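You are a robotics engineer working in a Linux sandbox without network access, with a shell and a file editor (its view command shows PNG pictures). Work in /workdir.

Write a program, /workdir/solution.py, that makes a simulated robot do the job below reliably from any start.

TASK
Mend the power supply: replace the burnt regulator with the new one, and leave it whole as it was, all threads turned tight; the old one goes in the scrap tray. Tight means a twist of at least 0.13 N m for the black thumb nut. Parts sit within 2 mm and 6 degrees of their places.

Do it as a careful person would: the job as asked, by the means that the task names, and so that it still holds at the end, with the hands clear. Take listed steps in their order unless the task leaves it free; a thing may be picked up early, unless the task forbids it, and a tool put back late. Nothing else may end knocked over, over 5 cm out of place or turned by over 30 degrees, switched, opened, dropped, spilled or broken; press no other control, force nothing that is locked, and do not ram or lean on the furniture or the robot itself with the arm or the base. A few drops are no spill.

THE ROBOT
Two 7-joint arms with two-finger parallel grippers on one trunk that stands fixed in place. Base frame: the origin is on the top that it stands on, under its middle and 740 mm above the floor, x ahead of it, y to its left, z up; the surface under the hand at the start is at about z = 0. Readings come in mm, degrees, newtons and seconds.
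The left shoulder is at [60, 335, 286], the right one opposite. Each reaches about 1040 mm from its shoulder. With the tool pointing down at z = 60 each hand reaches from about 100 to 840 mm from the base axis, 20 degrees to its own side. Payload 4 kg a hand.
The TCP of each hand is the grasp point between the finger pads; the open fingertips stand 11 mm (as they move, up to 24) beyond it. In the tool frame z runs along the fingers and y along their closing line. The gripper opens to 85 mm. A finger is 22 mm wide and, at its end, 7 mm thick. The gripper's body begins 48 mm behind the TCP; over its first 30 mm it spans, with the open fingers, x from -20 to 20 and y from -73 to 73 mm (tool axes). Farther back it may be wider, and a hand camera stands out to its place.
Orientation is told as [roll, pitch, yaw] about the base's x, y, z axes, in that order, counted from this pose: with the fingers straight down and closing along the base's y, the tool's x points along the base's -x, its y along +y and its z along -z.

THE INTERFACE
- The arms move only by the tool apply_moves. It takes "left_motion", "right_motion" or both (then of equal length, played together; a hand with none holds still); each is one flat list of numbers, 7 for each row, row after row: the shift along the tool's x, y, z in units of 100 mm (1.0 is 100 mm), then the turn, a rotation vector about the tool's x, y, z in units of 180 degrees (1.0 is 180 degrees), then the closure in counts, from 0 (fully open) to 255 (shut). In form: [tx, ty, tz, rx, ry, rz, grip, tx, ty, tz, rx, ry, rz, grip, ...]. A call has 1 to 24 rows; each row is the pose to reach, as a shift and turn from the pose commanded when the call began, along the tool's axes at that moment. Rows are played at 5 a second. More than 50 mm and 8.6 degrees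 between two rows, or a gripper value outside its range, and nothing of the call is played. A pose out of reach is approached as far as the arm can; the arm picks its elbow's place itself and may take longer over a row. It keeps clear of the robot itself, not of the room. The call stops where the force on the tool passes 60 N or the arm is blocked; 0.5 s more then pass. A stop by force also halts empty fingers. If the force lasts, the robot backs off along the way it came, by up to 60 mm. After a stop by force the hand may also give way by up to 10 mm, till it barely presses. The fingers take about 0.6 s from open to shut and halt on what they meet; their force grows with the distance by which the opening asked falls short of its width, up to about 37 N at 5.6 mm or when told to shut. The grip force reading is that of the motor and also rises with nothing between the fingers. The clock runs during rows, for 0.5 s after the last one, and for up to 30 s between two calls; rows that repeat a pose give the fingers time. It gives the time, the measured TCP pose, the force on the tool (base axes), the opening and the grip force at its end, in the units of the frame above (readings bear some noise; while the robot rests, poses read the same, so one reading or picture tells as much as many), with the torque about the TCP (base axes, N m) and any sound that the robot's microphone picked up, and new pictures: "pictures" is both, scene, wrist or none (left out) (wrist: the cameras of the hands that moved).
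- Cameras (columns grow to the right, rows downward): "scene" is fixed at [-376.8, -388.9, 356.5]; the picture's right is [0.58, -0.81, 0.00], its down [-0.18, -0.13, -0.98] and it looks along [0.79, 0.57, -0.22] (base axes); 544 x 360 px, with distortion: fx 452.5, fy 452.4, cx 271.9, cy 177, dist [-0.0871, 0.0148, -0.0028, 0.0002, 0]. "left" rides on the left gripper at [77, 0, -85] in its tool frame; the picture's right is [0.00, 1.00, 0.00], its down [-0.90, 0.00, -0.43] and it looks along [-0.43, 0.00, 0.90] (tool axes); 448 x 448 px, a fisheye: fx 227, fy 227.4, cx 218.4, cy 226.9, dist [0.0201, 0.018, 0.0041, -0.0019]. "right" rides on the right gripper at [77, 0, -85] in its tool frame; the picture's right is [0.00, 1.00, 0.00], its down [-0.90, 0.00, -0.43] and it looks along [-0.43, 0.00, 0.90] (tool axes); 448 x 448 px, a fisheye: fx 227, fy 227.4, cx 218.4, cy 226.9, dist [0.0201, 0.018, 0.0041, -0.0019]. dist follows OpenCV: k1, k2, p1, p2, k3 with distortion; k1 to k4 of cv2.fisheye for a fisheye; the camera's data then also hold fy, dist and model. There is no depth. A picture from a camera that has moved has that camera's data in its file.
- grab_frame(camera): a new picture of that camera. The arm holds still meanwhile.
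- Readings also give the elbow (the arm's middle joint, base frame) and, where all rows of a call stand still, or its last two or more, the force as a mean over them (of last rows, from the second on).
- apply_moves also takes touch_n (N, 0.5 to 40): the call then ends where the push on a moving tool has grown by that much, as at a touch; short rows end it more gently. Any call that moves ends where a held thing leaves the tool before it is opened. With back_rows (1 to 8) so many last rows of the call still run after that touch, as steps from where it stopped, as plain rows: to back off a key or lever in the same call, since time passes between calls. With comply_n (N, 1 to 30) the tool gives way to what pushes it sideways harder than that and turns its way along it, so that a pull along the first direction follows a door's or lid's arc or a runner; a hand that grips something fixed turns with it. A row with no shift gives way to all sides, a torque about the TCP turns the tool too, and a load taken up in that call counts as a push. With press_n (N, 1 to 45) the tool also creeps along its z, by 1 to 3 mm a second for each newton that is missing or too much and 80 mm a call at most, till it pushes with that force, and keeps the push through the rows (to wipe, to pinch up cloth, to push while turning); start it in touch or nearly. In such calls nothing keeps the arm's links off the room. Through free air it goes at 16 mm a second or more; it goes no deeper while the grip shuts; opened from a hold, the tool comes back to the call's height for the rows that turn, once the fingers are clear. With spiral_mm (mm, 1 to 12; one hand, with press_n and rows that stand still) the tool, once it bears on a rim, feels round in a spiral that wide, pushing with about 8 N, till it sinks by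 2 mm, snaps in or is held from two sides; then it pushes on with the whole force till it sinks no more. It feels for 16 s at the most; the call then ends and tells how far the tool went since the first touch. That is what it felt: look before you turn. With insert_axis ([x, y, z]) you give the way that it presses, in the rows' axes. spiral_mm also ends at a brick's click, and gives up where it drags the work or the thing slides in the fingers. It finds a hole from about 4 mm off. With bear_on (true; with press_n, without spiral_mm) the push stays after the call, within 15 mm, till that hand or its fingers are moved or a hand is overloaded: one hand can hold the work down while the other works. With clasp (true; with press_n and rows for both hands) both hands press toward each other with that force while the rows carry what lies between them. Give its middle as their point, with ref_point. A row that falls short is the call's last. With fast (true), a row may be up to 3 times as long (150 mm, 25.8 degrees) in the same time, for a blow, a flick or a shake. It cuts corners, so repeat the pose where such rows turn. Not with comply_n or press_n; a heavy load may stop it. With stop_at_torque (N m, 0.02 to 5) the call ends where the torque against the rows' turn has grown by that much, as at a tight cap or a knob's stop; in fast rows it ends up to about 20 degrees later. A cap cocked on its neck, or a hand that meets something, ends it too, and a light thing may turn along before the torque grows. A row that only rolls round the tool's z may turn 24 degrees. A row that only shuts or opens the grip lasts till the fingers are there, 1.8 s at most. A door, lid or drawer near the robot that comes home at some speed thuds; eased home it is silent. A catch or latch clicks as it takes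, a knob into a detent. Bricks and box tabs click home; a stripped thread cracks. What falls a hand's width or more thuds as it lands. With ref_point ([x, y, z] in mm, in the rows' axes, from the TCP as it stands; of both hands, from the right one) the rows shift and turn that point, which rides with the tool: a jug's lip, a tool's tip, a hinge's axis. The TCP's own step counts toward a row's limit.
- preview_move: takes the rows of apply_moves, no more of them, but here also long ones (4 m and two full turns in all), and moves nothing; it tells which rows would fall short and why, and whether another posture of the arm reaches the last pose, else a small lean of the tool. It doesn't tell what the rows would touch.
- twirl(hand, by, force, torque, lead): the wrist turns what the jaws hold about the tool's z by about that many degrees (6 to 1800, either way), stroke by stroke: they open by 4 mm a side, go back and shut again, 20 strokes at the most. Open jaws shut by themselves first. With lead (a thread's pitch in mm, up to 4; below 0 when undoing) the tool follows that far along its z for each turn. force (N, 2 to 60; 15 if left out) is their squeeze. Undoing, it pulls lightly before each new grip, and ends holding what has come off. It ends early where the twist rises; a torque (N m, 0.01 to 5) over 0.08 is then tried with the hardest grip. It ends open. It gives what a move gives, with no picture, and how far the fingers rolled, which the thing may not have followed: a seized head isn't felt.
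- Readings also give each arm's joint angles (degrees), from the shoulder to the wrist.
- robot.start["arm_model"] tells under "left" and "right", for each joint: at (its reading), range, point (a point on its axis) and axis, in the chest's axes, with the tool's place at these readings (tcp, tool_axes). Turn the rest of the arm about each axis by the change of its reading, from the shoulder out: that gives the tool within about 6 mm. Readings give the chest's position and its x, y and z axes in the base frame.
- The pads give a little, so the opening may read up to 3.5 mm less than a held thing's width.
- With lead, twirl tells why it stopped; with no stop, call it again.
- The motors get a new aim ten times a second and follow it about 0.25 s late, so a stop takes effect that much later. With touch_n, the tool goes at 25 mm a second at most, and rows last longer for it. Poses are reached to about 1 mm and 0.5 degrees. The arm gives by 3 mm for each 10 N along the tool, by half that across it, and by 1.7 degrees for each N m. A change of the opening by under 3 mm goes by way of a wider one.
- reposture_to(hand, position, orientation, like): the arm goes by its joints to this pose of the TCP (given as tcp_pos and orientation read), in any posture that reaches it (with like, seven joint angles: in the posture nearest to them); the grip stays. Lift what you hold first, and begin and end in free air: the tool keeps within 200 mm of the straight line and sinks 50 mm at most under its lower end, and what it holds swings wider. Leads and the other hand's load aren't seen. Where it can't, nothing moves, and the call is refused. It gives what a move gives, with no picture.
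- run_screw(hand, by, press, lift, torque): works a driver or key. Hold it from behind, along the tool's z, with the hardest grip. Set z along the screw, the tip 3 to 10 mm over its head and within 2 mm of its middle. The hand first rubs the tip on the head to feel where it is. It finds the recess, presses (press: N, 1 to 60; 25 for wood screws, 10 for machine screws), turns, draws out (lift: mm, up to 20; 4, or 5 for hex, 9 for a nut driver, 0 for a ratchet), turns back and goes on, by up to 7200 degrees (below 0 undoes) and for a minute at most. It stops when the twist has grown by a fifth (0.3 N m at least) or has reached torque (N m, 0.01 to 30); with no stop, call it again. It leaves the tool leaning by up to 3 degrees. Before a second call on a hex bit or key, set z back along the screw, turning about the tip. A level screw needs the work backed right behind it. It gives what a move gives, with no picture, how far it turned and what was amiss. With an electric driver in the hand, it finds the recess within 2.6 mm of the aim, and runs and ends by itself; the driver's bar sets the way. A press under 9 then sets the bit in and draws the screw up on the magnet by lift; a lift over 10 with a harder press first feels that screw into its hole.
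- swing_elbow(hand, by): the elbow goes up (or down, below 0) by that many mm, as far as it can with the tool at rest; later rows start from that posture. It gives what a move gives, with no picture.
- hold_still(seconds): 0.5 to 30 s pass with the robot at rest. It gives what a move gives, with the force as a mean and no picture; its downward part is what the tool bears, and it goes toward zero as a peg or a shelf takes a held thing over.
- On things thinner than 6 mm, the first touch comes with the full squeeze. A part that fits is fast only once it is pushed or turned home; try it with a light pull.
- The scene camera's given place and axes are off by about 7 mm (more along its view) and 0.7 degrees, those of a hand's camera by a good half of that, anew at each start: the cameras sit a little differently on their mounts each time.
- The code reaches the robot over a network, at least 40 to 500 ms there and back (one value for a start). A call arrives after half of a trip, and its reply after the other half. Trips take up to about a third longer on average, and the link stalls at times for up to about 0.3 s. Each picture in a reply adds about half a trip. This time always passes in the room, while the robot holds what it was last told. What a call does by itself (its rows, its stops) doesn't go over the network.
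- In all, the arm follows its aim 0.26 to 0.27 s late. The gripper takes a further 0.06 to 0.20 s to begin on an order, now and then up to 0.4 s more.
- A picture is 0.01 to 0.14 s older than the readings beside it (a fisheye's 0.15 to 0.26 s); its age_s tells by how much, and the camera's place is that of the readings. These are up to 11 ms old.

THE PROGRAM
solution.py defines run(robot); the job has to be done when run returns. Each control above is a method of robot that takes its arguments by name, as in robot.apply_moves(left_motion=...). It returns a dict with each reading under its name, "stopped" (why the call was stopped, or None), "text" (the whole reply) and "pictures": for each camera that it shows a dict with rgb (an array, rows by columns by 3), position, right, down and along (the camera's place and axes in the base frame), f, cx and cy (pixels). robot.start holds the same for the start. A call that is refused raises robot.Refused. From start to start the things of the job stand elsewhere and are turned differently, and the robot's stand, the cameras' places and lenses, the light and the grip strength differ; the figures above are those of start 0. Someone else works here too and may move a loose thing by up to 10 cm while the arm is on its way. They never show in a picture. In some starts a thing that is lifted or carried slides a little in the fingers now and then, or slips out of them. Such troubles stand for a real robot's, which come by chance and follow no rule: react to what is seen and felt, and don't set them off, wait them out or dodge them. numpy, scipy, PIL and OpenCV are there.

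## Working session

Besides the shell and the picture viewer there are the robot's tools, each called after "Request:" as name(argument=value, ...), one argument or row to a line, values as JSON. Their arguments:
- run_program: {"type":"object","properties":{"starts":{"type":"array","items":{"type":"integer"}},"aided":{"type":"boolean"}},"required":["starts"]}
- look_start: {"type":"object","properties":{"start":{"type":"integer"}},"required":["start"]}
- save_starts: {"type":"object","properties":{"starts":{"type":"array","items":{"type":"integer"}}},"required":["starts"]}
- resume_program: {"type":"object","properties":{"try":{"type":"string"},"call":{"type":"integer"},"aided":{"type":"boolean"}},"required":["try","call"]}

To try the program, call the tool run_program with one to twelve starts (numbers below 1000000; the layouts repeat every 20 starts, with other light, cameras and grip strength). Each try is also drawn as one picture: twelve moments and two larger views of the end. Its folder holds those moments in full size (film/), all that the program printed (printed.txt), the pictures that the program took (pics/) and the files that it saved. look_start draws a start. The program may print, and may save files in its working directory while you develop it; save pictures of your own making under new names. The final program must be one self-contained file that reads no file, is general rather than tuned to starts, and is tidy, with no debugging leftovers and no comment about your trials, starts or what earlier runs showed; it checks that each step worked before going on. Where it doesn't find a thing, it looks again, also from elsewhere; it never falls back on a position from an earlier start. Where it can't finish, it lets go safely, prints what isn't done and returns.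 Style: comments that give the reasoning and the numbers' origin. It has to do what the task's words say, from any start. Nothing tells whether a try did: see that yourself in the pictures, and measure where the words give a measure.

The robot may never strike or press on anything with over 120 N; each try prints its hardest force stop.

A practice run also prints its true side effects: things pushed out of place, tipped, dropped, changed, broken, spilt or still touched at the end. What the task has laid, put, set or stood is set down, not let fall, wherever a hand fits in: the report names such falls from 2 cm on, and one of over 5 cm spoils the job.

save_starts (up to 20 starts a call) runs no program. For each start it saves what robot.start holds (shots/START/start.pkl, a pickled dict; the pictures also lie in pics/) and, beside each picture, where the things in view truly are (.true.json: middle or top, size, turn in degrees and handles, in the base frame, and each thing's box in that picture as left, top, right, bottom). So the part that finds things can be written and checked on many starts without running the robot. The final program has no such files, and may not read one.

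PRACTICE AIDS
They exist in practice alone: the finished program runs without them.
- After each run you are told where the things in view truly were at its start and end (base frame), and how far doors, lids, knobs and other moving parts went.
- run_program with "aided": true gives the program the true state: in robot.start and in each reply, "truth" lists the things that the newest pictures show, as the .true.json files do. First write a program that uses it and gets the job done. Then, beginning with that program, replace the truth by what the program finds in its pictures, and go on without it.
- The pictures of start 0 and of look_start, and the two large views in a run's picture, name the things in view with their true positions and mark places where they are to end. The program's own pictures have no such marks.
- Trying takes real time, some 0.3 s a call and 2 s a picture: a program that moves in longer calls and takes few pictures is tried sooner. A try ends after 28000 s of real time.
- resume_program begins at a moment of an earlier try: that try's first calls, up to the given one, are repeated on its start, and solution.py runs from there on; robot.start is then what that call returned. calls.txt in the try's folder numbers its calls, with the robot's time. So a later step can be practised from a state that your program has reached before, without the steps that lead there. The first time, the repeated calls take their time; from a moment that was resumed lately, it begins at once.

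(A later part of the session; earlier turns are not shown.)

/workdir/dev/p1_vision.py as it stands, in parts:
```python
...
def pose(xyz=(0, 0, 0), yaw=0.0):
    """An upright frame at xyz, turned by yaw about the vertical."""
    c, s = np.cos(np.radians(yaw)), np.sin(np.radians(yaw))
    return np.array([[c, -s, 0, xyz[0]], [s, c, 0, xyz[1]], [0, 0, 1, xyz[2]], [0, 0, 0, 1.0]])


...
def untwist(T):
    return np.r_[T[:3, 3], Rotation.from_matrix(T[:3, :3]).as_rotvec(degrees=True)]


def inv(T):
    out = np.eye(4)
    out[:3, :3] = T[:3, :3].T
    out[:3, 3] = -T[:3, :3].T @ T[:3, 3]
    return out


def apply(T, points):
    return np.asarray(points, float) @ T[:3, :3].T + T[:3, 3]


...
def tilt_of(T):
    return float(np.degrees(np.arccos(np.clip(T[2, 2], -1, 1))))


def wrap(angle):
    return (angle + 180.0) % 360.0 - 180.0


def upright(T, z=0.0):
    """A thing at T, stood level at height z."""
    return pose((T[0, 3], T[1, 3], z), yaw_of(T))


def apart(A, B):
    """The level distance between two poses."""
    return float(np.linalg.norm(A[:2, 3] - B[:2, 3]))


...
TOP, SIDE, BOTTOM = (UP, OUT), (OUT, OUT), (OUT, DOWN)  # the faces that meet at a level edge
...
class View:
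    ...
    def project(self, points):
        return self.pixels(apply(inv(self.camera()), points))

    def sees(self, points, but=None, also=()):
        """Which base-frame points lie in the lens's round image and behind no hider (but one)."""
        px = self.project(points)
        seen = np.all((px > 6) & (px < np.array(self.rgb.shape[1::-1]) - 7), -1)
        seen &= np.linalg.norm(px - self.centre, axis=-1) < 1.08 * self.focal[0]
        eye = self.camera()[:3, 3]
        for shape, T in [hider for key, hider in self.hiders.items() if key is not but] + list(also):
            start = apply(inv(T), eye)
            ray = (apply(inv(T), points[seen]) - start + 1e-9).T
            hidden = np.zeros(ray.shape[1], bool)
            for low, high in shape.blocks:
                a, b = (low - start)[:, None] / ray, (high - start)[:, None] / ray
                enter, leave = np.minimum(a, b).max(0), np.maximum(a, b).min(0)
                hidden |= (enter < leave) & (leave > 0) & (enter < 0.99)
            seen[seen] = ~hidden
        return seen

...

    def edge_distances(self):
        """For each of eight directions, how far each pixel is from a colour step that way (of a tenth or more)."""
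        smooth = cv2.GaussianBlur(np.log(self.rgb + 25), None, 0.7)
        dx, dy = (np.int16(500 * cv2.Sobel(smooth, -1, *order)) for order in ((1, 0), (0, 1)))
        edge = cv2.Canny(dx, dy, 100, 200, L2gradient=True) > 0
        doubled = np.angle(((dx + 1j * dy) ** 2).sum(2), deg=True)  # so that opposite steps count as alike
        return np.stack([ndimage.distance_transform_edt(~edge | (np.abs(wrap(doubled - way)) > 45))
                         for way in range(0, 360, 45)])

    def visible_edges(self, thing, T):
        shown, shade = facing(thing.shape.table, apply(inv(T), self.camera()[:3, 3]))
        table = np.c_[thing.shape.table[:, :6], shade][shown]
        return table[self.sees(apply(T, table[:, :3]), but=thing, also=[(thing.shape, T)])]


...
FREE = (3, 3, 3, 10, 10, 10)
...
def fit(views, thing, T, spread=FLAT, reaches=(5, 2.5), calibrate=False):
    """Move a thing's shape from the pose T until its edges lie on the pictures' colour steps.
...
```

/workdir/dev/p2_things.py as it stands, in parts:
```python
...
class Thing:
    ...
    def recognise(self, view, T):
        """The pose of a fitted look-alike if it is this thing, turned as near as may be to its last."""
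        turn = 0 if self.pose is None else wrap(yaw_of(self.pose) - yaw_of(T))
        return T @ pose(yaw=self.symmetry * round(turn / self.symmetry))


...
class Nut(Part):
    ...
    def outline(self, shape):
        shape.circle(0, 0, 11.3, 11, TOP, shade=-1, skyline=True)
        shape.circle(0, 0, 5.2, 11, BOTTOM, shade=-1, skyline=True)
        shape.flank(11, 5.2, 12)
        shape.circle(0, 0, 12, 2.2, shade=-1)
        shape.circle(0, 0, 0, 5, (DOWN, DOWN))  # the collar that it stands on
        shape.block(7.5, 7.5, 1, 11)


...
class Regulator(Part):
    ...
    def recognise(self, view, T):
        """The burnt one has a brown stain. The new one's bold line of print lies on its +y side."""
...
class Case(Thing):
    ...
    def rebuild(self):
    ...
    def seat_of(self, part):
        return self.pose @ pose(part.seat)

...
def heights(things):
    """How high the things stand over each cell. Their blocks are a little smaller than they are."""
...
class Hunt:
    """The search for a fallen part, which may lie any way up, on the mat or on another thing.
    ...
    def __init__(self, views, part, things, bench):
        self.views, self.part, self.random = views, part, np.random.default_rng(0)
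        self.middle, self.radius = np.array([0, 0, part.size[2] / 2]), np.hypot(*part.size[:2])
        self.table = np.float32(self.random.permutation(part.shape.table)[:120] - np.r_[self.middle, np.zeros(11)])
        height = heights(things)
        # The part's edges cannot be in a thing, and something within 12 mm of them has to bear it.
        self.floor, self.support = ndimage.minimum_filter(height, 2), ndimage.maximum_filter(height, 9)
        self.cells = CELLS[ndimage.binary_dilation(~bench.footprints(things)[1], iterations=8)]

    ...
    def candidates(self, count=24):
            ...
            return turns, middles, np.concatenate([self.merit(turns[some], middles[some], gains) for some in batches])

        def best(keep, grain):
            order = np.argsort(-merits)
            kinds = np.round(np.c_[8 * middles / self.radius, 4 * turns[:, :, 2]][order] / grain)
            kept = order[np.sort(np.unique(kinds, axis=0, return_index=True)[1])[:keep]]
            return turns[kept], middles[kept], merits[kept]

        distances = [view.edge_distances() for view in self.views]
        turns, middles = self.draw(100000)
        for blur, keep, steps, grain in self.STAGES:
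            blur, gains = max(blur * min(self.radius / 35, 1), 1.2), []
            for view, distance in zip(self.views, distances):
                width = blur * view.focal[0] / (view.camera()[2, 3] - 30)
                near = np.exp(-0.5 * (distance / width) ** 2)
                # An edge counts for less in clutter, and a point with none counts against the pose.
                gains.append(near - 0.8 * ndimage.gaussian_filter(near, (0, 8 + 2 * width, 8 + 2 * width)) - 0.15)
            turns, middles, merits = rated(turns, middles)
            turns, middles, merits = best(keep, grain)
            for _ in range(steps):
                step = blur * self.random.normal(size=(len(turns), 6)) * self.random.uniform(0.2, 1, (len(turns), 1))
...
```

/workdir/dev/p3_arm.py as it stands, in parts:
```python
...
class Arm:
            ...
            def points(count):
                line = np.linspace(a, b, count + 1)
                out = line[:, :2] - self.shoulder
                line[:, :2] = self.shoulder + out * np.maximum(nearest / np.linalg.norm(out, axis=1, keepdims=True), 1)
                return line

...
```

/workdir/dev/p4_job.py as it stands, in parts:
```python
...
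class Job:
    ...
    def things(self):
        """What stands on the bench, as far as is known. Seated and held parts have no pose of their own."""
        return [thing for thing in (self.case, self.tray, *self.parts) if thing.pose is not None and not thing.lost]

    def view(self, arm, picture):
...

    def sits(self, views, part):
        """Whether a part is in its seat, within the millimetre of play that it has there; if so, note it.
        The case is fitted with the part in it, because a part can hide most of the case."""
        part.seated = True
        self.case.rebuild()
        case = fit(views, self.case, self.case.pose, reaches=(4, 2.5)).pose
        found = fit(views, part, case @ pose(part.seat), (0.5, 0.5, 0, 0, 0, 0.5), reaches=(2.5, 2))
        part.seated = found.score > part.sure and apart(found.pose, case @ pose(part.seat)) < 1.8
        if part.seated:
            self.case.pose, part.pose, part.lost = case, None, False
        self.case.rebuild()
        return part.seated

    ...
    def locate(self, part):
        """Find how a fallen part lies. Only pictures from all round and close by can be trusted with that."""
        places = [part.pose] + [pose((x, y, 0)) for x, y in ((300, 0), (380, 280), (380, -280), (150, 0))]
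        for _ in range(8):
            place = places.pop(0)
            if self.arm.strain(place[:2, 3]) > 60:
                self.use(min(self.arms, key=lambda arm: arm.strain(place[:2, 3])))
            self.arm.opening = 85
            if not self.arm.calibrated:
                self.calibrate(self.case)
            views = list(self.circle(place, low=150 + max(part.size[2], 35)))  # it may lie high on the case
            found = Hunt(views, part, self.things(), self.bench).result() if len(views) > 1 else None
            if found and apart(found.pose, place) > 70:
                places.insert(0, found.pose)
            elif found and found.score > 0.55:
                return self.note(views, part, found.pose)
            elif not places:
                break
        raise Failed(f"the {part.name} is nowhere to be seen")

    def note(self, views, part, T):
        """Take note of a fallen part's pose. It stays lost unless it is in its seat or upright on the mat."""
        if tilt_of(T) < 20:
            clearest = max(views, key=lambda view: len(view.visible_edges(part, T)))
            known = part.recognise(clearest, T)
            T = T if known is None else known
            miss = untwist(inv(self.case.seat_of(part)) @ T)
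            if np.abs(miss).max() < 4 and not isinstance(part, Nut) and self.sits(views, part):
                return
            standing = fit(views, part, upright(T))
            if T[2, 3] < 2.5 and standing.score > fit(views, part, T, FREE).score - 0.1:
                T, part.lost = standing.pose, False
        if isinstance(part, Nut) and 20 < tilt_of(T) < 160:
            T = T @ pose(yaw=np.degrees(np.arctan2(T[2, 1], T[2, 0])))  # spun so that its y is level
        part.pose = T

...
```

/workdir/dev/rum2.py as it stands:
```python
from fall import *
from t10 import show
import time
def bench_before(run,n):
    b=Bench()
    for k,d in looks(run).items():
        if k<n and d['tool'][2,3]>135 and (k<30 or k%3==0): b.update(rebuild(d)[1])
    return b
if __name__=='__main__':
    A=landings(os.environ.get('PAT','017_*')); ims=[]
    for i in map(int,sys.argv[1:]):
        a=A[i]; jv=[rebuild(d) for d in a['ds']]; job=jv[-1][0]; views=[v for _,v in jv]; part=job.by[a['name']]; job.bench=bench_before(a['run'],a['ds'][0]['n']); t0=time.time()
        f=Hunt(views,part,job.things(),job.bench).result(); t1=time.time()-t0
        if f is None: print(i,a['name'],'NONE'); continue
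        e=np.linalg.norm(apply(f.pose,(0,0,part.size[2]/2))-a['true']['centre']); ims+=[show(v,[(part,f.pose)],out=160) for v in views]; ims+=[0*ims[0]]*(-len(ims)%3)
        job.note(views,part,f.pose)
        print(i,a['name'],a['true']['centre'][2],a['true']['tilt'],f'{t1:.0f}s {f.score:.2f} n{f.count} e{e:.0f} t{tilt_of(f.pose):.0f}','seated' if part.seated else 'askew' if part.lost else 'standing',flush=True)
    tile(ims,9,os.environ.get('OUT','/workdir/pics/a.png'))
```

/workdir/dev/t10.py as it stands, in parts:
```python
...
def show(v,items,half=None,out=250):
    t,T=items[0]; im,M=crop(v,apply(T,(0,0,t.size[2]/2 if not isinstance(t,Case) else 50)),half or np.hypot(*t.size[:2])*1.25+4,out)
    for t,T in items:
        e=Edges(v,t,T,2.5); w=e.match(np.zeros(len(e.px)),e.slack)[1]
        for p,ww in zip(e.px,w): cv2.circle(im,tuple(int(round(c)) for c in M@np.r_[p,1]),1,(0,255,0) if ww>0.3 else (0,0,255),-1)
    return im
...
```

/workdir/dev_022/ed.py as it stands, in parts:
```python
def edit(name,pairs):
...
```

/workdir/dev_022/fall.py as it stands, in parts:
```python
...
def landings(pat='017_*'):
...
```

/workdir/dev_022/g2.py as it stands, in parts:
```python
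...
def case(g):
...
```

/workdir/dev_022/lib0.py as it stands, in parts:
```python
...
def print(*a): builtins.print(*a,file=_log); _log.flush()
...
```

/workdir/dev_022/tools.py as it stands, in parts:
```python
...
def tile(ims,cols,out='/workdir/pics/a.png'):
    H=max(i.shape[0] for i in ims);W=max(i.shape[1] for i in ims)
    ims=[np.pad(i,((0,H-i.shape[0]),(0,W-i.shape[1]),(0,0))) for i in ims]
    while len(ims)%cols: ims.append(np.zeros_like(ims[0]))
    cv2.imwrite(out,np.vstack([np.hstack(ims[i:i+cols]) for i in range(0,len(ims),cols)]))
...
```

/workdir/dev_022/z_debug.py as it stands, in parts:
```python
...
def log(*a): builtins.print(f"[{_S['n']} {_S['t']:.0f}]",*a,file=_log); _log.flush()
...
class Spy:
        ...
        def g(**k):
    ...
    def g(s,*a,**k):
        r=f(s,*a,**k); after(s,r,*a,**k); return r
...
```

```bash
cd /workdir/dev; cat x_drop.py; echo ------; cat x_nut.py; echo -----; cat lk.py; cat lg.sh; cat build.sh; ls; ls ..
```

```text
def drop_test(job,part):
    rng=_S.setdefault('rng',np.random.default_rng(int(abs(job.robot.start['right_tcp_pos'][0]*1000+job.robot.start['left_tcp_pos'][1]*77))))
    def true(part):
        c=[t for t in _S['truth'] if t['name']==_NAMES.get(part.name,part.name) and 'centre' in t]
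        if isinstance(part,Nut) and len(c)==2:
            o=next(n for n in job.nuts if n is not part); oT=job.pose_of(o); c.sort(key=lambda t:-np.hypot(*(oT[:2,3]-t['centre'][:2])))
        return c[0] if c else None
    modes=['radius'] if isinstance(part,Nut) or rng.random()<0.3 else ['height','radius']
    for mode in modes:
        plan_drop(mode,rng.uniform(110,134) if mode=='height' else rng.uniform(5,90))
        try: job.take_off(part)
        except Upset as u: log('upset',u)
        if not part.lost: return
        a=job.arm; a.opening=85
        for z,turn in ((200,-70),(270,0),(200,70)):
            st=a.facing((*part.pose[:2,3],z),turn)
            if a.reaches(st): a.travel(st); v=job.look()
        t=true(part)
        if t is None: raise Failed('gone')
        rel=apply(inv(job.case.pose),t['centre']).round()
        log('LANDED',part.name,mode,'rel',rel,'foot/top',t['foot_top_z'],'yaw',round(wrap(t['yaw']-yaw_of(job.case.pose))),'tilt',t['tilt'])
        if t['foot_top_z'][0]<5: part.pose,part.lost=pose((*t['centre'][:2],0),t['yaw']),False; return
        if isinstance(part,Nut) or not job.sits(v,part): raise Failed('on the case')
def HK(i): return lambda job,part=None: drop_test(job,part or job.burnt)
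_first=None
def hook(i):
    def f(job,part=None):
        k=int(abs(job.robot.start['right_tcp_pos'][0]*10+job.robot.start['left_tcp_pos'][1]*10))%5
        if i<(1,2,3,4,4)[k]: return job.take_off(part)
        return drop_test(job,part or job.burnt)
    return f
HOOK={i:hook(i) for i in range(1,7)}; LAST=6
------
def tn(job):
    job.robot.grab_frame(camera=job.arm.side); a=job.arm
    c=[t for t in _S['truth'] if 'nut' in t['name'] and 'centre' in t]
    if not c: return dict(tilt=-1,centre=[0,0,0],yaw=0,foot_top_z=[0,0])
    return min(c,key=lambda t:np.hypot(*(a.tool[:2,3]-t['centre'][:2])))
def staged(a,stages):
    for o in stages: a.opening=o; a._play([a.aim])
def nut_exp(job,nut):
    if _S.get('nx'): raise Failed('upset in experiment')
    _S['nx']=1
    nut=job.nuts[0]; a=job.arm; _close=Arm.close
    rng=np.random.default_rng(int(abs(job.robot.start['right_tcp_pos'][0]*1000+job.robot.start['left_tcp_pos'][1]*77)))
    g=job.choose_grip(nut,[]); a=job.arm; job.reach_round(nut,g); a.align(nut.pose@g.pose)
    for k in range(12):
        v=k%3; staged(a,([],[25],[25,20])[v]); a.close(); t=tn(job); log('CLOSE',v,t['tilt'],a.gap); a.open(); a.align(nut.pose@g.pose)
    a.rise()
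    for k in range(10):
        tilted,back=((1,1),(0,0),(1,1),(1,0),(0,1))[k%5]
        def close(s):
            for i in range(8):
                _close(s); t=tn(job)
                if (t['tilt']>=6 if tilted else t['tilt']<=2) or i==7: break
                s.open(); s.roll(rng.uniform(-8,8))
            _S['tilt']=t['tilt']
        Arm.close=close
        try: job.bring(nut,[job.case.seat_of(nut)@pose(yaw=y) for y in range(0,360,45)])
        except Upset as u: log('upset',u); Arm.close=_close; continue
        Arm.close=_close; a=job.arm
        try:
            half=job.longest_stroke(nut)
            turned=upright(job.case.seat_of(nut)@job.nut_grip(nut,-half/2 if back else half,0)@a.held)
            job.aim_over_seat(nut,yaw_of(turned)-yaw_of(job.case.pose)); a.feel(shifted(a.aim,dz=-nut.lead-6)); t0=tn(job); z0=a.tool[2,3]
            if back: a.roll(1.5*half,press_n=5); t1=tn(job); f1=a.reading('ft_force')
            else: t1=t0; f1=None
            a.roll(-2*half,press_n=5,stop_at_torque=TIGHT); t2=tn(job); f2=a.reading('ft_force'); T2=a.reading('torque'); z2=a.tool[2,3]
            ok=job.on_thread()
            log('THREAD tilted',tilted,'back',back,'ok',ok,'tilts',t0['tilt'],t1['tilt'],t2['tilt'],'z',t0['centre'][2],t1['centre'][2],t2['centre'][2],'dz',round(z2-z0,1),f1,f2,T2)
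            if ok:
                nut.seated,nut.risen,a.part=True,THREAD-PITCH*2*half/360,None; job.case.rebuild(); a.open(); job.unscrew(nut)
            job.set_aside()
        except Upset as u:
            log('upset',u)
            if 'passed' in (a.reply['stopped'] or ''): raise Failed('boom')
            job.take_off(nut)
    job.attempt(job.fasten,(nut,))
    job.reach_round(nut,Grip(job.nut_grip(nut,0,0),22,True)); a.close(); out=[]
    for k in range(14):
        a._play([a.aim@pose(yaw=-2)]*2); out.append((round(yaw_of(a.tool),1),a.reading('torque')[2]))
    log('UNDO',out); out=[]
    for k in range(20):
        a._play([a.aim@pose(yaw=2)]*2); out.append((round(yaw_of(a.tool),1),a.reading('torque')[2]))
        if abs(out[-1][1])>0.3: break
    log('REDO',out); a.open()
HOOK={2:nut_exp}; LAST=2
-----
from tools import *
import pickle
from ds import picmap
class FakeRobot:
    start={f'{s}_{k}':v for s in('left','right') for k,v in dict(tcp_pos=[0,0,0],orientation=[0,0,0],finger_gap=85).items()}
NAMES={'power supply':'power supply case','new regulator':'regulator','cover':'supply cover','fan':'cooling fan','first nut':'black thumb nut','second nut':'black thumb nut'}
def looks(run):
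    run=run if '/' in run else '/workdir/runs/'+run
    out={}; f=open(run+'/looks.pkl','rb'); pm=picmap(run)
    while True:
        try: d=pickle.load(f)
        except EOFError: break
        d['file']=pm[d['n']]; d['run']=os.path.basename(run); out[d['n']]=d
    return out
def rebuild(d,mount=None):
    job=Job(FakeRobot()); a=job.arm=next(a for a in job.arms if a.side==d['side'])
    a.tool,a.gap,a.mount,a.mat,a.held,a.calibrated=d['tool'],d['gap'],np.array(d['mount'] if mount is None else mount,float),d['mat'],d['held'],d['calibrated']
    job.by={t.name:t for t in (job.case,job.tray,*job.parts)}
    for n,(p,s,l) in d['things'].items():
        t=job.by[n]; t.pose=p; t.lost=l
        if s is not None: t.seated=s
    a.part=job.by[d['part']] if d['part'] else None
    if a.part: a.grip=(getattr(a.part,'plain_grips',None) or a.part.grips)()[0]
    job.case.rebuild(); return job,job.view(a,load(d['file']))
def truth(d,name,near=None):
    c=[t for t in d['truth'] if t['name']==NAMES.get(name,name) and 'centre' in t]
    if not c: return None
    t=c[0] if near is None else min(c,key=lambda t:np.hypot(*(near[:2,3]-t['centre'][:2])))
    T=pose((*t['centre'][:2],t['foot_top_z'][0]),t['yaw'])
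    return T@pose((0,6,0)) if name=='power supply' else T
#!/bin/bash
# lg.sh run from to
awk -v a=${2:-0} -v b=${3:-99999} '{n=substr($1,2)+0; if(n>=a&&n<=b)print}' /workdir/runs/$1/log.txt | sed -E 's/stopped in row/row/; s/\((right|left) hand\): //; s/the force on the tool changed.*/touch/; s/the torque grew.*/torque/; s/ \(1 is at the shoulder\)//; s/; another posture.*/ AP/; s/hand would fall short: row [0-9, ]*//' | cut -c1-200
#!/bin/bash
# build.sh [final | extra python lines]
cd /workdir/dev
if [ "$1" = final ]; then cat p[0-4]_*.py > ../solution.py; else cat p[0-4]_*.py z_debug.py > ../solution.py; echo "$1" >> ../solution.py; fi
python3 -m py_compile ../solution.py && (python3 -m pyflakes ../solution.py 2>/dev/null | head); wc -l ../solution.py
build.sh
ds.py
e1.py
e10.py
e11.py
e12.py
e13.py
e14.py
e15.py
e16.py
e2.py
e3.py
e4.py
e5.py
e6.py
e7.py
e8.py
e9.py
ed.py
fall.py
g1.py
g2.py
g3.py
g4.py
geo.py
lg.sh
lib0.py
lk.py
mont.py
p0_head.py
p1_vision.py
p2_things.py
p3_arm.py
p4_job.py
reg.py
rum.py
rum2.py
t1.py
t10.py
t2.py
t3.py
t4.py
t5.py
t6.py
t7.py
t8.py
t9.py
tools.py
x_boom.py
x_drop.py
x_nut.py
x_tight.py
z_debug.py
__pycache__
dev
dev_015
dev_021
dev_022
pics
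runs
shots
solution.py
start0
survey.py
```

```bash
cd /workdir/dev; export OMP_NUM_THREADS=1; cat > rum3.py <<'EOF'
from rum2 import *
A=landings(os.environ.get('PAT','017_*')); ims=[]
for i in map(int,sys.argv[1:]):
    a=A[i]; jv=[rebuild(d) for d in a['ds']]; job=jv[-1][0]; views=[v for _,v in jv]; part=job.by[a['name']]; job.bench=bench_before(a['run'],a['ds'][0]['n']); t0=time.time()
    h=Hunt(views,part,job.things(),job.bench)
    import cProfile,pstats
    pr=cProfile.Profile(); pr.enable()
    C=list(h.candidates()); pr.disable(); print(time.time()-t0)
    pstats.Stats(pr).sort_stats('tottime').print_stats(8)
    F=[fit(views,part,T,FREE,reaches=(3,2.5)) for T in C]
    print(i,'fell at',part.pose[:3,3].round(),'true',a['true']['centre'],[(t.name,t.pose[:3,3].round()) for t in job.things()])
    F.sort(key=lambda f:-(f.score-0.45)*f.count)
    for f in F[:10]: print(apply(f.pose,(0,0,6)).round(),round(tilt_of(f.pose)),round(f.score,2),f.count)
    for f in F[:3]: ims+=[show(v,[(part,f.pose)],out=160) for v in views]
tile(ims,9)
EOF
timeout 500 python3 rum3.py 2 17 2>&1 | grep -v '^$' | cut -c1-220
```

```text
69.13318705558777
         368991 function calls in 68.244 seconds
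   Ordered by: internal time
   List reduced from 167 to 8 due to restriction <8>
   ncalls  tottime  percall  cumtime  percall filename:lineno(function)
    53566   17.072    0.000   17.072    0.000 {method 'reduce' of 'numpy.ufunc' objects}
      768    7.106    0.009   23.479    0.031 <string>:230(sees)
     3066    6.911    0.002    6.911    0.002 <string>:219(pixels)
      255    5.576    0.022   40.266    0.158 <string>:785(merit)
       24    4.921    0.205    4.921    0.205 {built-in method scipy.ndimage._nd_image.correlate1d}
      765    4.909    0.006   12.128    0.016 <string>:167(facing)
     2295    4.131    0.002    4.131    0.002 <string>:792(<genexpr>)
     3060    3.481    0.001    3.481    0.001 {built-in method numpy._core._multiarray_umath.c_einsum}
2 fell at [256. 233. 135.] true [275.0, 249.0, 109.0] [('power supply', array([331., 226.,   0.])), ('scrap tray', array([383., -61.,   0.])), ('new regulator', array([279., -33.,   0.])), ('first nut', array([457.,  84.
[455.  80.  15.] 170 0.81 140
[455.  81.  16.] 174 0.8 142
[451.  86.  17.] 87 0.78 138
[451.  86.  17.] 89 0.75 132
[453.  82.  17.] 153 0.7 138
[454.  82.  17.] 95 0.7 136
[276. 249. 108.] 11 0.69 133
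[453.  82.  18.] 93 0.66 138
[275. 248. 108.] 12 0.66 133
[275. 249. 108.] 9 0.67 129
74.616694688797
         357450 function calls in 74.142 seconds
   Ordered by: internal time
   List reduced from 167 to 8 due to restriction <8>
   ncalls  tottime  percall  cumtime  percall filename:lineno(function)
    53566   19.163    0.000   19.163    0.000 {method 'reduce' of 'numpy.ufunc' objects}
      768    7.571    0.010   25.663    0.033 <string>:230(sees)
     3066    7.384    0.002    7.384    0.002 <string>:219(pixels)
      255    6.153    0.024   44.721    0.175 <string>:785(merit)
      765    5.595    0.007   13.664    0.018 <string>:167(facing)
       24    4.667    0.194    4.667    0.194 {built-in method scipy.ndimage._nd_image.correlate1d}
     2295    4.663    0.002    4.663    0.002 <string>:792(<genexpr>)
     3060    3.979    0.001    3.979    0.001 {built-in method numpy._core._multiarray_umath.c_einsum}
17 fell at [242. -39. 135.] true [224.0, -42.0, 6.0] [('power supply', array([270.,  28.,   0.])), ('scrap tray', array([ 307., -163.,    0.])), ('new regulator', array([ 176., -151.,    0.]))]
[252.  75. 110.] 4 0.95 132
[251.  74. 113.] 133 0.78 140
[252.  75. 114.] 178 0.78 131
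[251.  74. 113.] 128 0.76 136
[252.  74. 113.] 133 0.73 140
[253.  73. 113.] 9 0.7 134
[251.  74. 116.] 162 0.64 127
[253.  72. 114.] 10 0.62 133
[261.  34. 126.] 117 0.7 80
[265.  47. 111.] 55 0.71 75
```

```bash
cd /workdir/dev; export OMP_NUM_THREADS=1; cat /tmp/r1.txt | tail -5; cat /tmp/bash_jobs.1000/0f2558a85843/stdout | tail -7; python3 fall.py 17 2 1 31 >/dev/null
```

```text
31 first nut 6.0 0 45s 0.76 n127 e0 t15 standing
32 second nut 109.0 0 52s 0.77 n132 e1 t6 askew
6 fan 8.0 180 56s 0.96 n382 e2 t180 askew
21 fan 25.0 90 72s 0.83 n262 e3 t89 askew
16 fan 94.0 9 87s 0.92 n406 e2 t9 askew
11 heat sink 46.0 54 52s 0.59 n414 e1 t53 askew
30 heat sink 88.0 0 50s 0.79 n420 e1 t1 askew
23 heat sink 14.0 169 54s 0.97 n262 e3 t166 askew
25 burnt regulator 60.0 0 58s 0.96 n235 e2 t1 askew
12 burnt regulator 7.0 0 55s 0.97 n233 e3 t2 standing
3 cover 84.0 0 60s 0.92 n685 e1 t0 seated
10 heat sink 76.0 0 82s 0.77 n429 e2 t10 askew
```

View /workdir/pics/a.png

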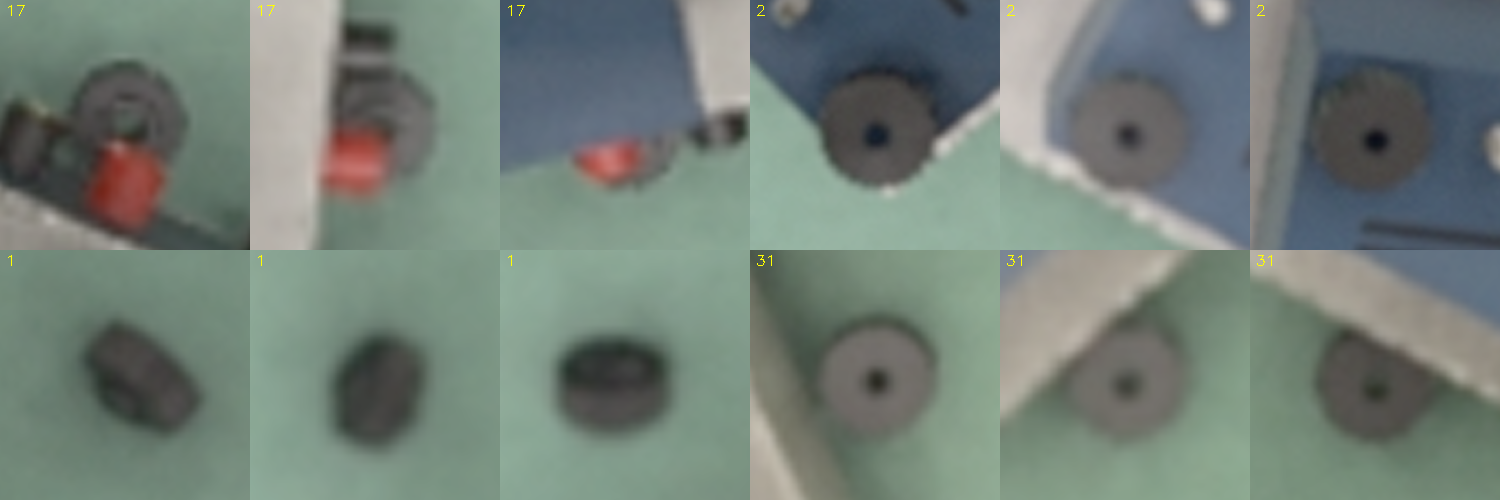

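```bash
cd /workdir/dev; export OMP_NUM_THREADS=1; pkill -f rum2.py; cat > t11.py <<'EOF'
from rum2 import *
A=landings('017_*')
for i,a in enumerate(A):
    if 'nut' in a['name']: continue
    jv=[rebuild(d) for d in a['ds']]; job=jv[-1][0]; views=[v for _,v in jv]; part=job.by[a['name']]
    seat=job.case.seat_of(part)
    f=fit(views,part,seat,(0.5,0.5,0,0,0,0.5),reaches=(2.5,2)); g=fit(views,part,seat,FREE,reaches=(4,2.5))
    s=job.sits(views,part)
    print(i,a['name'],a['true']['centre'][2],a['true']['tilt'],round(np.hypot(*(seat[:2,3]-a['true']['centre'][:2]))),f'{f.score:.2f} n{f.count} free {g.score:.2f}',untwist(inv(seat)@g.pose).round(1),s)
EOF
python3 t11.py
```

```text
3 cover 84.0 0 0 0.92 n685 free 0.92 [ 0.  -0.3  0.4  0.   0.2 -0.1] True
4 cover 36.0 164 117 0.19 n688 free 0.32 [-5.3 -4.2 -0.7 -2.7  5.3 -1.1] False
5 fan 91.0 0 1 0.87 n396 free 0.86 [-0.  -0.3  0.2 -0.5  0.1 -0. ] True
6 fan 8.0 180 137 0.41 n392 free 0.50 [-0.3  0.6 -3.7 -1.   2.5 -0.4] False
7 heat sink 70.0 21 34 0.25 n441 free 0.31 [-1.9 -0.7  0.4 -3.7  6.5  1.9] False
8 fan 91.0 0 1 0.84 n396 free 0.84 [ 0.1 -0.  -0.3 -0.5 -0.1 -0.3] True
9 fan 8.0 180 163 0.39 n426 free 0.52 [-0.7 -0.7 -3.1 -0.5  1.1 -0.6] False
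10 heat sink 76.0 0 1 0.91 n429 free 0.92 [-0.2  0.   0.8  1.8 -0.1  0.2] True
11 heat sink 46.0 54 109 0.15 n452 free 0.21 [ 1.5 -1.2  0.6 -6.5  1.6 -0.9] False
12 burnt regulator 7.0 0 323 0.54 n212 free 0.65 [-1.1  0.3 -4.7 -2.3  6.   0.8] False
13 cover 84.0 0 1 0.93 n633 free 0.93 [-0.   0.8  0.1  0.4  0.   0. ] True
14 cover 36.0 180 263 0.20 n637 free 0.30 [ 4.4 -1.5 -0.6 -3.1 -4.3 -0.9] False
15 fan 91.0 0 1 0.90 n382 free 0.90 [-0.3  0.5 -0.1  0.5 -0.6  0.3] True
16 fan 94.0 9 14 0.23 n429 free 0.28 [ 0.5  2.5  0.1  6.2 -3.6  0.4] False
20 cover 58.0 138 198 0.25 n627 free 0.26 [-3.3  2.4  1.7  4.   3.8 -0.7] False
21 fan 25.0 90 96 0.47 n376 free 0.49 [-0.1 -1.4 -0.1  0.4  1.8  0. ] False
22 heat sink 76.0 0 1 0.96 n442 free 0.96 [-0.2  0.5  0.5 -0.7  0.  -0.1] True
23 heat sink 14.0 169 115 0.22 n472 free 0.25 [-1.   0.6 -1.9  0.1 -0.4 -0.3] False
24 burnt regulator 55.0 0 1 1.00 n204 free 1.00 [ 0.7 -0.8  1.2 -2.   0.   0.4] True
25 burnt regulator 60.0 0 11 0.41 n212 free 0.41 [-1.2  0.2  1.5  0.9  2.6 -0.3] False
28 fan 91.0 0 1 0.82 n396 free 0.80 [-0.  -0.3 -0.5 -0.3 -0.7 -0. ] True
29 fan 8.0 180 155 0.22 n401 free 0.30 [ 0.6  1.3  3.8 -4.  -0.1  1.5] False
30 heat sink 88.0 0 3 0.29 n421 free 0.40 [-0.5 -2.   2.7 -2.6  4.3 -1.3] False
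```

```bash
cd /workdir/dev; export OMP_NUM_THREADS=1; grep -h ' sits ' ../runs/022_*/log.txt ../runs/021_*/log.txt | awk '{ if ($4=="heat"||$4=="new") print $4,$6,$12; else print $4,$5,$11}' | sort | awk '{a[$1]=a[$1]" "$3} END{for(k in a) print k,a[k]}'; cat ed.py
```

```text
heat  0.77 0.79 0.81 0.83 0.83 0.92 0.97 0.98 0.98 0.98 1.00
fan  0.73 0.74 0.83 0.88 0.91 0.92 0.92 0.93 0.95 0.95 0.98
new  0.64 0.84 0.86 0.89 0.89 0.93 0.96 0.97 0.99 0.99 1.00
cover  0.00 0.10 0.17 0.22 0.30 0.35 0.37 0.38 0.53 0.55 0.73 0.79 0.84 0.85 0.86 0.86 0.87 0.91 0.96 0.97 0.98
def edit(name,pairs):
    p=open(name).read()
    for a,b in pairs:
        if isinstance(a,tuple):
            i=p.index(a[0]); j=p.index(a[1],i+1) if a[1] else len(p); p=p[:i]+b+p[j:]
        else:
            assert p.count(a)>=1,a; p=p.replace(a,b)
    open(name,'w').write(p)
```

```bash
cd /workdir/dev; export OMP_NUM_THREADS=1; cat > e17.py <<'EOF'
from ed import edit
edit('p1_vision.py',[
("ray = (apply(inv(T), points[seen]) - start + 1e-9).T\n","ray = (apply(inv(T), points[seen]) - start + 1e-9).T.copy()\n"),
(('    def edge_distances(self):','    def visible_edges'),'''    def edge_distances(self, things):
        """For each of eight directions, how far each pixel is from a colour step that way
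        (of a tenth or more) that none of the known things accounts for."""
        smooth = cv2.GaussianBlur(np.log(self.rgb + 25), None, 0.7)
        dx, dy = (np.int16(500 * cv2.Sobel(smooth, -1, *order)) for order in ((1, 0), (0, 1)))
        edge = cv2.Canny(dx, dy, 100, 200, L2gradient=True)
        doubled = np.angle(((dx + 1j * dy) ** 2).sum(2), deg=True)  # so that opposite steps count as alike
        for thing in things:
            table = self.visible_edges(thing, thing.pose)
            dashes = self.project(apply(thing.pose, table[:, None, :3] + table[:, None, 3:6] * [[-2], [2]]))
            cv2.polylines(edge, np.int32(np.round(dashes)), False, 0, thickness=2)
        return np.stack([ndimage.distance_transform_edt((edge == 0) | (np.abs(wrap(doubled - way)) > 45))
                         for way in range(0, 360, 45)])

'''),
])
edit('p2_things.py',[
("        distances = [view.edge_distances() for view in self.views]\n",""),
("zip(self.views, distances)","zip(self.views, self.distances)"),
("        height = heights(things)\n        # The part's edges","        self.distances = [view.edge_distances(things) for view in views]\n        height = heights(things)\n        # The part's edges"),
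])
edit('p4_job.py',[
("""            elif found and found.score > 0.55:
                return self.note(views, part, found.pose)
""","""            elif found and found.score > 0.55:
                return self.note(views, part, found.pose)
"""),
(("        if tilt_of(T) < 20:\n            clearest","        if isinstance(part, Nut) and 20"),'''        if tilt_of(T) < 20:
            if apart(T, self.case.seat_of(part)) < 8 and not isinstance(part, Nut) and self.sits(views, part):
                return
            known = part.recognise(max(views, key=lambda view: len(view.visible_edges(part, T))), T)
            T = T if known is None else known
            standing = fit(views, part, upright(T))
            if T[2, 3] < 2.5 and standing.score > fit(views, part, T, FREE).score - 0.1:
                T, part.lost = standing.pose, False
'''),
])
EOF
python3 e17.py; ./build.sh ""; (OUT=/workdir/pics/b.png python3 rum2.py 0 1 2 17 18 19 26 27 31 32 > /tmp/r1.txt 2>&1 &) ; timeout 560 python3 rum2.py 4 14 20 7 11 30 23 25 12 10 16 21; cat /tmp/r1.txt
```

```text
1804 ../solution.py
4 cover 36.0 164 43s 0.86 n401 e1 t163 askew
14 cover 36.0 180 48s 0.82 n357 e2 t179 askew
20 cover 58.0 138 47s 0.77 n392 e1 t136 askew
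7 heat sink 70.0 21 48s 0.95 n446 e1 t21 askew
11 heat sink 46.0 54 36s 0.59 n414 e1 t53 askew
30 heat sink 88.0 0 39s 0.78 n420 e1 t1 askew
23 heat sink 14.0 169 48s 0.97 n262 e3 t166 askew
25 burnt regulator 60.0 0 41s 0.96 n246 e2 t1 askew
12 burnt regulator 7.0 0 38s 0.97 n233 e3 t2 standing
10 heat sink 76.0 0 60s 0.50 n430 e9 t26 askew
0 second nut 109.0 0 37s 0.63 n57 e94 t93 askew
1 first nut 11.0 90 37s 0.82 n131 e4 t84 askew
2 second nut 109.0 0 41s 0.81 n139 e263 t171 askew
17 first nut 6.0 180 42s 0.63 n89 e135 t59 askew
18 second nut 109.0 0 37s 0.87 n133 e1 t6 askew
19 first nut 114.0 90 36s 0.91 n85 e1 t98 askew
26 first nut 112.0 38 37s 0.77 n140 e1 t31 askew
27 second nut 109.0 0 40s 0.70 n128 e0 t6 askew
31 first nut 6.0 0 40s 0.74 n128 e1 t18 standing
32 second nut 109.0 0 34s 0.76 n133 e1 t8 askew
```

```bash
cd /workdir/dev; export OMP_NUM_THREADS=1; pkill -f rum2.py; python3 fall.py 0 18 27 32 19 26 >/dev/null
```

```text
(no output)
```

View /workdir/pics/a.png

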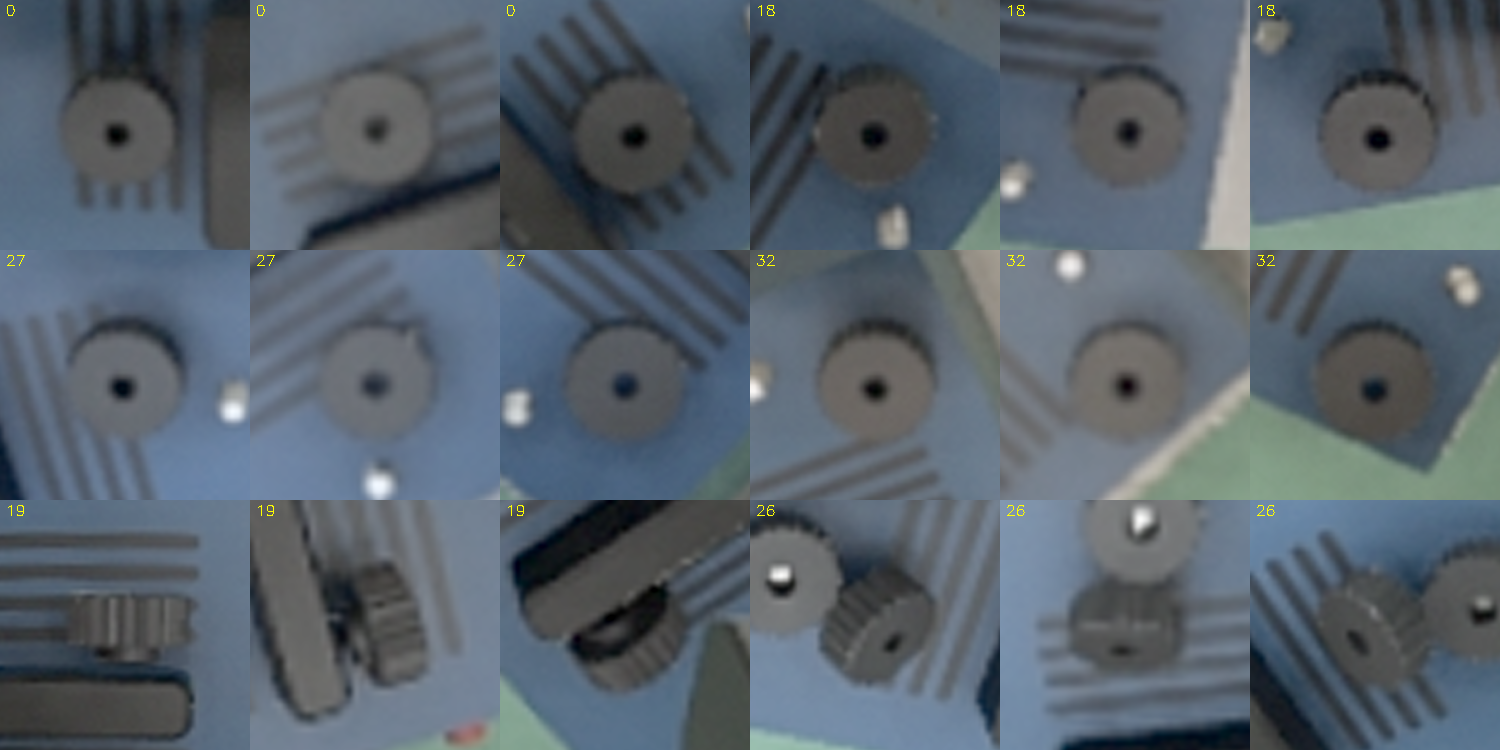

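```bash
cd /workdir/dev; export OMP_NUM_THREADS=1; cat > e18.py <<'EOF'
from ed import edit
edit('p2_things.py',[
("11, TOP, shade=-1, skyline=True)","11, TOP, skyline=True)"),
("11, BOTTOM, shade=-1, skyline=True)","11, BOTTOM, skyline=True)"),
])
edit('p4_job.py',[
("""            if apart(T, self.case.seat_of(part)) < 8 and not isinstance(part, Nut) and self.sits(views, part):
                return
""",""),
("It stays lost unless it is in its seat or upright on the mat.","It stays lost unless it stands upright on the mat."),
("""            found = Hunt(views, part,""","""            if len(views) > 1 and not isinstance(part, Nut) and self.sits(views, part, doubt=0.1):
                return
            found = Hunt(views, part,"""),
("def sits(self, views, part):","def sits(self, views, part, doubt=0.0):"),
("part.seated = found.score > part.sure and","part.seated = found.score > part.sure + doubt and"),
])
EOF
python3 e18.py; ./build.sh ""; (OUT=/workdir/pics/b.png python3 rum2.py 0 1 2 17 18 > /tmp/r1.txt 2>&1 &) ; timeout 560 python3 rum2.py 19 26 27 31 32; sleep 10; cat /tmp/r1.txt; cat reg.py
```

```text
1804 ../solution.py
19 first nut 114.0 90 51s 0.82 n113 e1 t111 askew
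26 first nut 112.0 38 44s 0.87 n141 e1 t32 askew
27 second nut 109.0 0 52s 0.77 n128 e0 t6 askew
31 first nut 6.0 0 42s 0.79 n133 e2 t16 standing
32 second nut 109.0 0 42s 0.77 n132 e1 t6 askew
0 second nut 109.0 0 49s 0.76 n127 e1 t4 askew
1 first nut 11.0 90 45s 0.82 n131 e4 t84 askew
2 second nut 109.0 0 47s 0.81 n138 e263 t172 askew
17 first nut 6.0 180 46s 0.67 n110 e37 t72 askew
18 second nut 109.0 0 43s 0.92 n131 e1 t6 askew
# regression of the nominal fits on recorded looks: python3 reg.py DIR
import sys,os,re
D=sys.argv[1]; src=open('/workdir/dev/tools.py').read().replace('/workdir/dev/p[',D+'/p['); sys.path.insert(0,'/workdir/dev')
exec(src); exec(open('/workdir/dev/lk.py').read().replace('from tools import *',''))
from collections import defaultdict
R=defaultdict(list)
for run in sorted(glob.glob('/workdir/runs/022_*'))[::2]:
    for n,d in looks(run).items():
        if not d['calibrated']: continue
        job,v=rebuild(d); a=job.arm
        for t in job.things():
            T=truth(d,t.name,t.pose)
            if T is None or apart(T,t.pose)>5 or apart(t.pose,a.tool)>90: continue
            f=best_fit(v,t,t.pose,FLAT); R[t.name.split()[-1]+(' low' if a.tool[2,3]<135 else '')].append((f.score,apart(f.pose,T)))
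        if a.part:
            T=truth(d,a.part.name,a.tool@a.held)
            if T is not None:
                f=best_fit(v,a.part,a.tool@a.held,a.part.play_in_hand,drops=(0,4,-4)); R['held '+a.part.name.split()[-1]].append((f.score,apart(f.pose,T),f.pose[2,3]-T[2,3]))
for k in sorted(R):
    r=np.array(R[k]); print(f'{k:16} n{len(r):3} score min/5%/med',np.percentile(r[:,0],[0,5,50]).round(2),'err med/95/max',np.percentile(r[:,1],[50,95,100]).round(1),*(('dz',np.percentile(r[:,2],[0,50,100]).round(1)) if r.shape[1]>2 else ()))
```

```bash
cd /workdir/runs; for r in 014 015 016 018 019 020 021 022; do for d in ${r}_*; do grep -H -B6 'slipped out' $d/log.txt 2>/dev/null | grep -E 'STEP|slipped|move|hold' | cut -c1-230; done; done
```

```text
014_start0/log.txt-[113 227] STEP 1 take off the first nut real 343
014_start0/log.txt-[119 238]   move {'touch_n': 6} [121.7, 152.8, 118.6] [0.0, 0.0, -37.2] F [-0.4, 0.8, -0.4] T [0.0, -0.01, 0.03] gap 0.2 stopped in row 5 (right hand): the held thing left the tool; the commanded  heard: thud
014_start0/log.txt:[119 238] PRINT Trying again: the first nut slipped out.
016_start10/log.txt-[257 460] STEP 7 fit the new regulator real 626
016_start10/log.txt-[268 475]  hold new regulator right 277.9 -249.6 30.1 -89.3 179.9 turn 69 held [ 0.7  0.  30.1] gap 36.0 F [0.2, -0.7, -0.1]
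016_start10/log.txt-[269 478]   move {} [277.9, -247.3, 146.9] [0.2, 0.0, -89.2] F [-0.6, -0.2, 1.1] T [0.0, -0.01, 0.02] gap 0.2 stopped in row 12 (right hand): the held thing left the tool; the commanded
016_start10/log.txt:[269 478] PRINT Trying again: the new regulator slipped out.
016_start14/log.txt-[192 399] STEP 4 take off the fan real 528
016_start14/log.txt-[203 414]  hold fan right 250.1 -73.8 107.4 -108.1 179.7 turn 18 held [-0.2  0.  24.4] gap 50.0 F [-0.3, -0.3, 2.5]
016_start14/log.txt-[204 416]   move {} [249.4, -73.2, 158.9] [0.1, 0.1, -108.0] F [0.6, -1.0, 0.2] T [-0.01, 0.02, 0.0] gap 0.2 stopped in row 6 (right hand): the held thing left the tool; the commanded 
016_start14/log.txt:[204 416] PRINT Trying again: the fan slipped out.
018_start49/log.txt-[158 322]  hold second nut right 251.7 -60.2 140.6 5.0 180.0 turn 130 held [ 0.   0.  26.5] gap 21.9 F [0.0, 0.4, 0.4]
018_start49/log.txt-[162 327]   move {} [240.1, 92.1, 161.5] [-0.1, 0.1, -89.9] F [0.6, -0.8, 0.1] T [0.0, -0.05, -0.02] gap 0.1  heard: thud
018_start49/log.txt:[162 327] PRINT Trying again: the second nut slipped out.
018_start50/log.txt-[262 491] STEP 7 fit the new regulator real 673
018_start50/log.txt-[272 506]  hold new regulator right 277.5 -248.9 29.1 -89.0 179.9 turn 69 held [-0.5  0.  29.1] gap 35.9 F [0.2, -1.4, 0.2]
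018_start50/log.txt-[273 508]   move {} [276.4, -248.8, 100.0] [-0.1, 0.1, -89.0] F [0.1, -0.5, 0.0] T [0.0, -0.03, 0.0] gap 0.2 stopped in row 8 (right hand): the held thing left the tool; the commanded 
018_start50/log.txt:[273 508] PRINT Trying again: the new regulator slipped out.
018_start50/log.txt-[551 958]   move {'touch_n': 4} [152.5, 176.3, 135.7] [-0.1, 0.1, -165.1] F [0.3, 0.4, -0.1] T [-0.02, 0.0, 0.01] gap 22.9 stopped in row 3 (right hand): the force on the tool changed by as much as 
018_start50/log.txt-[552 960]   move {'press_n': 5} [192.2, 108.3, 186.8] [13.1, 15.0, -142.5] F [16.5, -2.3, 6.1] T [0.24, 1.66, -0.08] gap 0.0 stopped in row 2 (right hand): the force on the tool passed its limit at 16 the right
018_start50/log.txt:[552 960] PRINT Trying again: the second nut slipped out.
020_start64/log.txt-[312 446]   move {'touch_n': 4} [132.9, 150.7, 27.5] [0.0, 0.0, 0.2] F [-0.7, 0.3, 0.3] T [0.03, 0.03, 0.0] gap 22.0 stopped in row 9 (right hand): the force on the tool changed by as much as 
020_start64/log.txt-[328 464]  hold first nut right 132.8 151.1 26.9 0.6 180.0 turn 99 held [ 0.6  0.  26.9] gap 22.5 F [0.5, 1.1, 0.0]
020_start64/log.txt-[329 467]   move {} [133.3, 151.3, 122.7] [0.0, 0.0, 0.7] F [-0.8, 0.5, -0.4] T [-0.01, 0.0, 0.01] gap 0.0 stopped in row 10 (right hand): the held thing left the tool; the commanded
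020_start64/log.txt:[329 467] upset the first nut slipped out
020_start64/log.txt-[393 566]   move {'touch_n': 6} [191.7, 55.7, 82.4] [0.0, 0.3, 14.9] F [-0.4, 0.1, -0.4] T [0.03, 0.01, -0.01] gap 0.0 stopped in row 7 (right hand): the held thing left the tool; the commanded 
020_start64/log.txt:[393 566] upset the first nut slipped out
020_start64/log.txt-[471 669]   move {'touch_n': 6} [142.5, 141.3, 46.2] [0.1, 0.4, 14.9] F [-0.4, 0.5, 0.0] T [-0.01, -0.01, 0.01] gap 0.0 stopped in row 9 (right hand): the held thing left the tool; the commanded 
020_start64/log.txt:[471 669] upset the first nut slipped out
020_start68/log.txt-[933 1309]  hold first nut left 387.8 84.9 141.1 -87.5 179.7 turn 130 held [ 0.   0.  26.5] gap 21.4 F [-0.6, -0.3, 0.1]
020_start68/log.txt-[937 1316]   move {} [479.3, -0.5, 162.0] [0.2, -0.2, 123.7] F [-0.2, -0.9, -0.4] T [0.01, -0.02, 0.01] gap 0.0 stopped in row 22 (left hand): the held thing left the tool; the commanded  heard: thud
020_start68/log.txt:[937 1316] upset the first nut slipped out
022_start81/log.txt-[202 399]   move {'touch_n': 4} [275.2, 20.4, 27.0] [-0.2, 0.0, -150.0] F [-0.1, -0.2, 1.3] T [0.0, 0.0, 0.01] gap 22.1 stopped in row 7 (right hand): the force on the tool changed by as much as 
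022_start81/log.txt-[206 403] STEP 3 take off the cover real 558
022_start81/log.txt-[217 416]  hold cover right 278.8 232.4 130.4 178.3 179.9 turn -71 held [ 0.3  0.  82.4] gap 12.2 F [0.3, 0.8, -0.5]
022_start81/log.txt:[218 418] PRINT Trying again: the cover slipped out.
022_start86/log.txt-[199 415]  hold second nut right 181.5 138.1 140.3 25.6 179.8 turn 130 held [ 0.   0.  26.5] gap 22.1 F [0.2, -0.1, 0.1]
022_start86/log.txt-[203 423]   move {} [347.4, 116.1, 161.8] [-0.2, 0.1, -150.1] F [0.3, -0.1, -0.6] T [-0.03, -0.02, 0.03] gap 0.0  heard: thud
022_start86/log.txt:[203 423] PRINT Trying again: the second nut slipped out.
```

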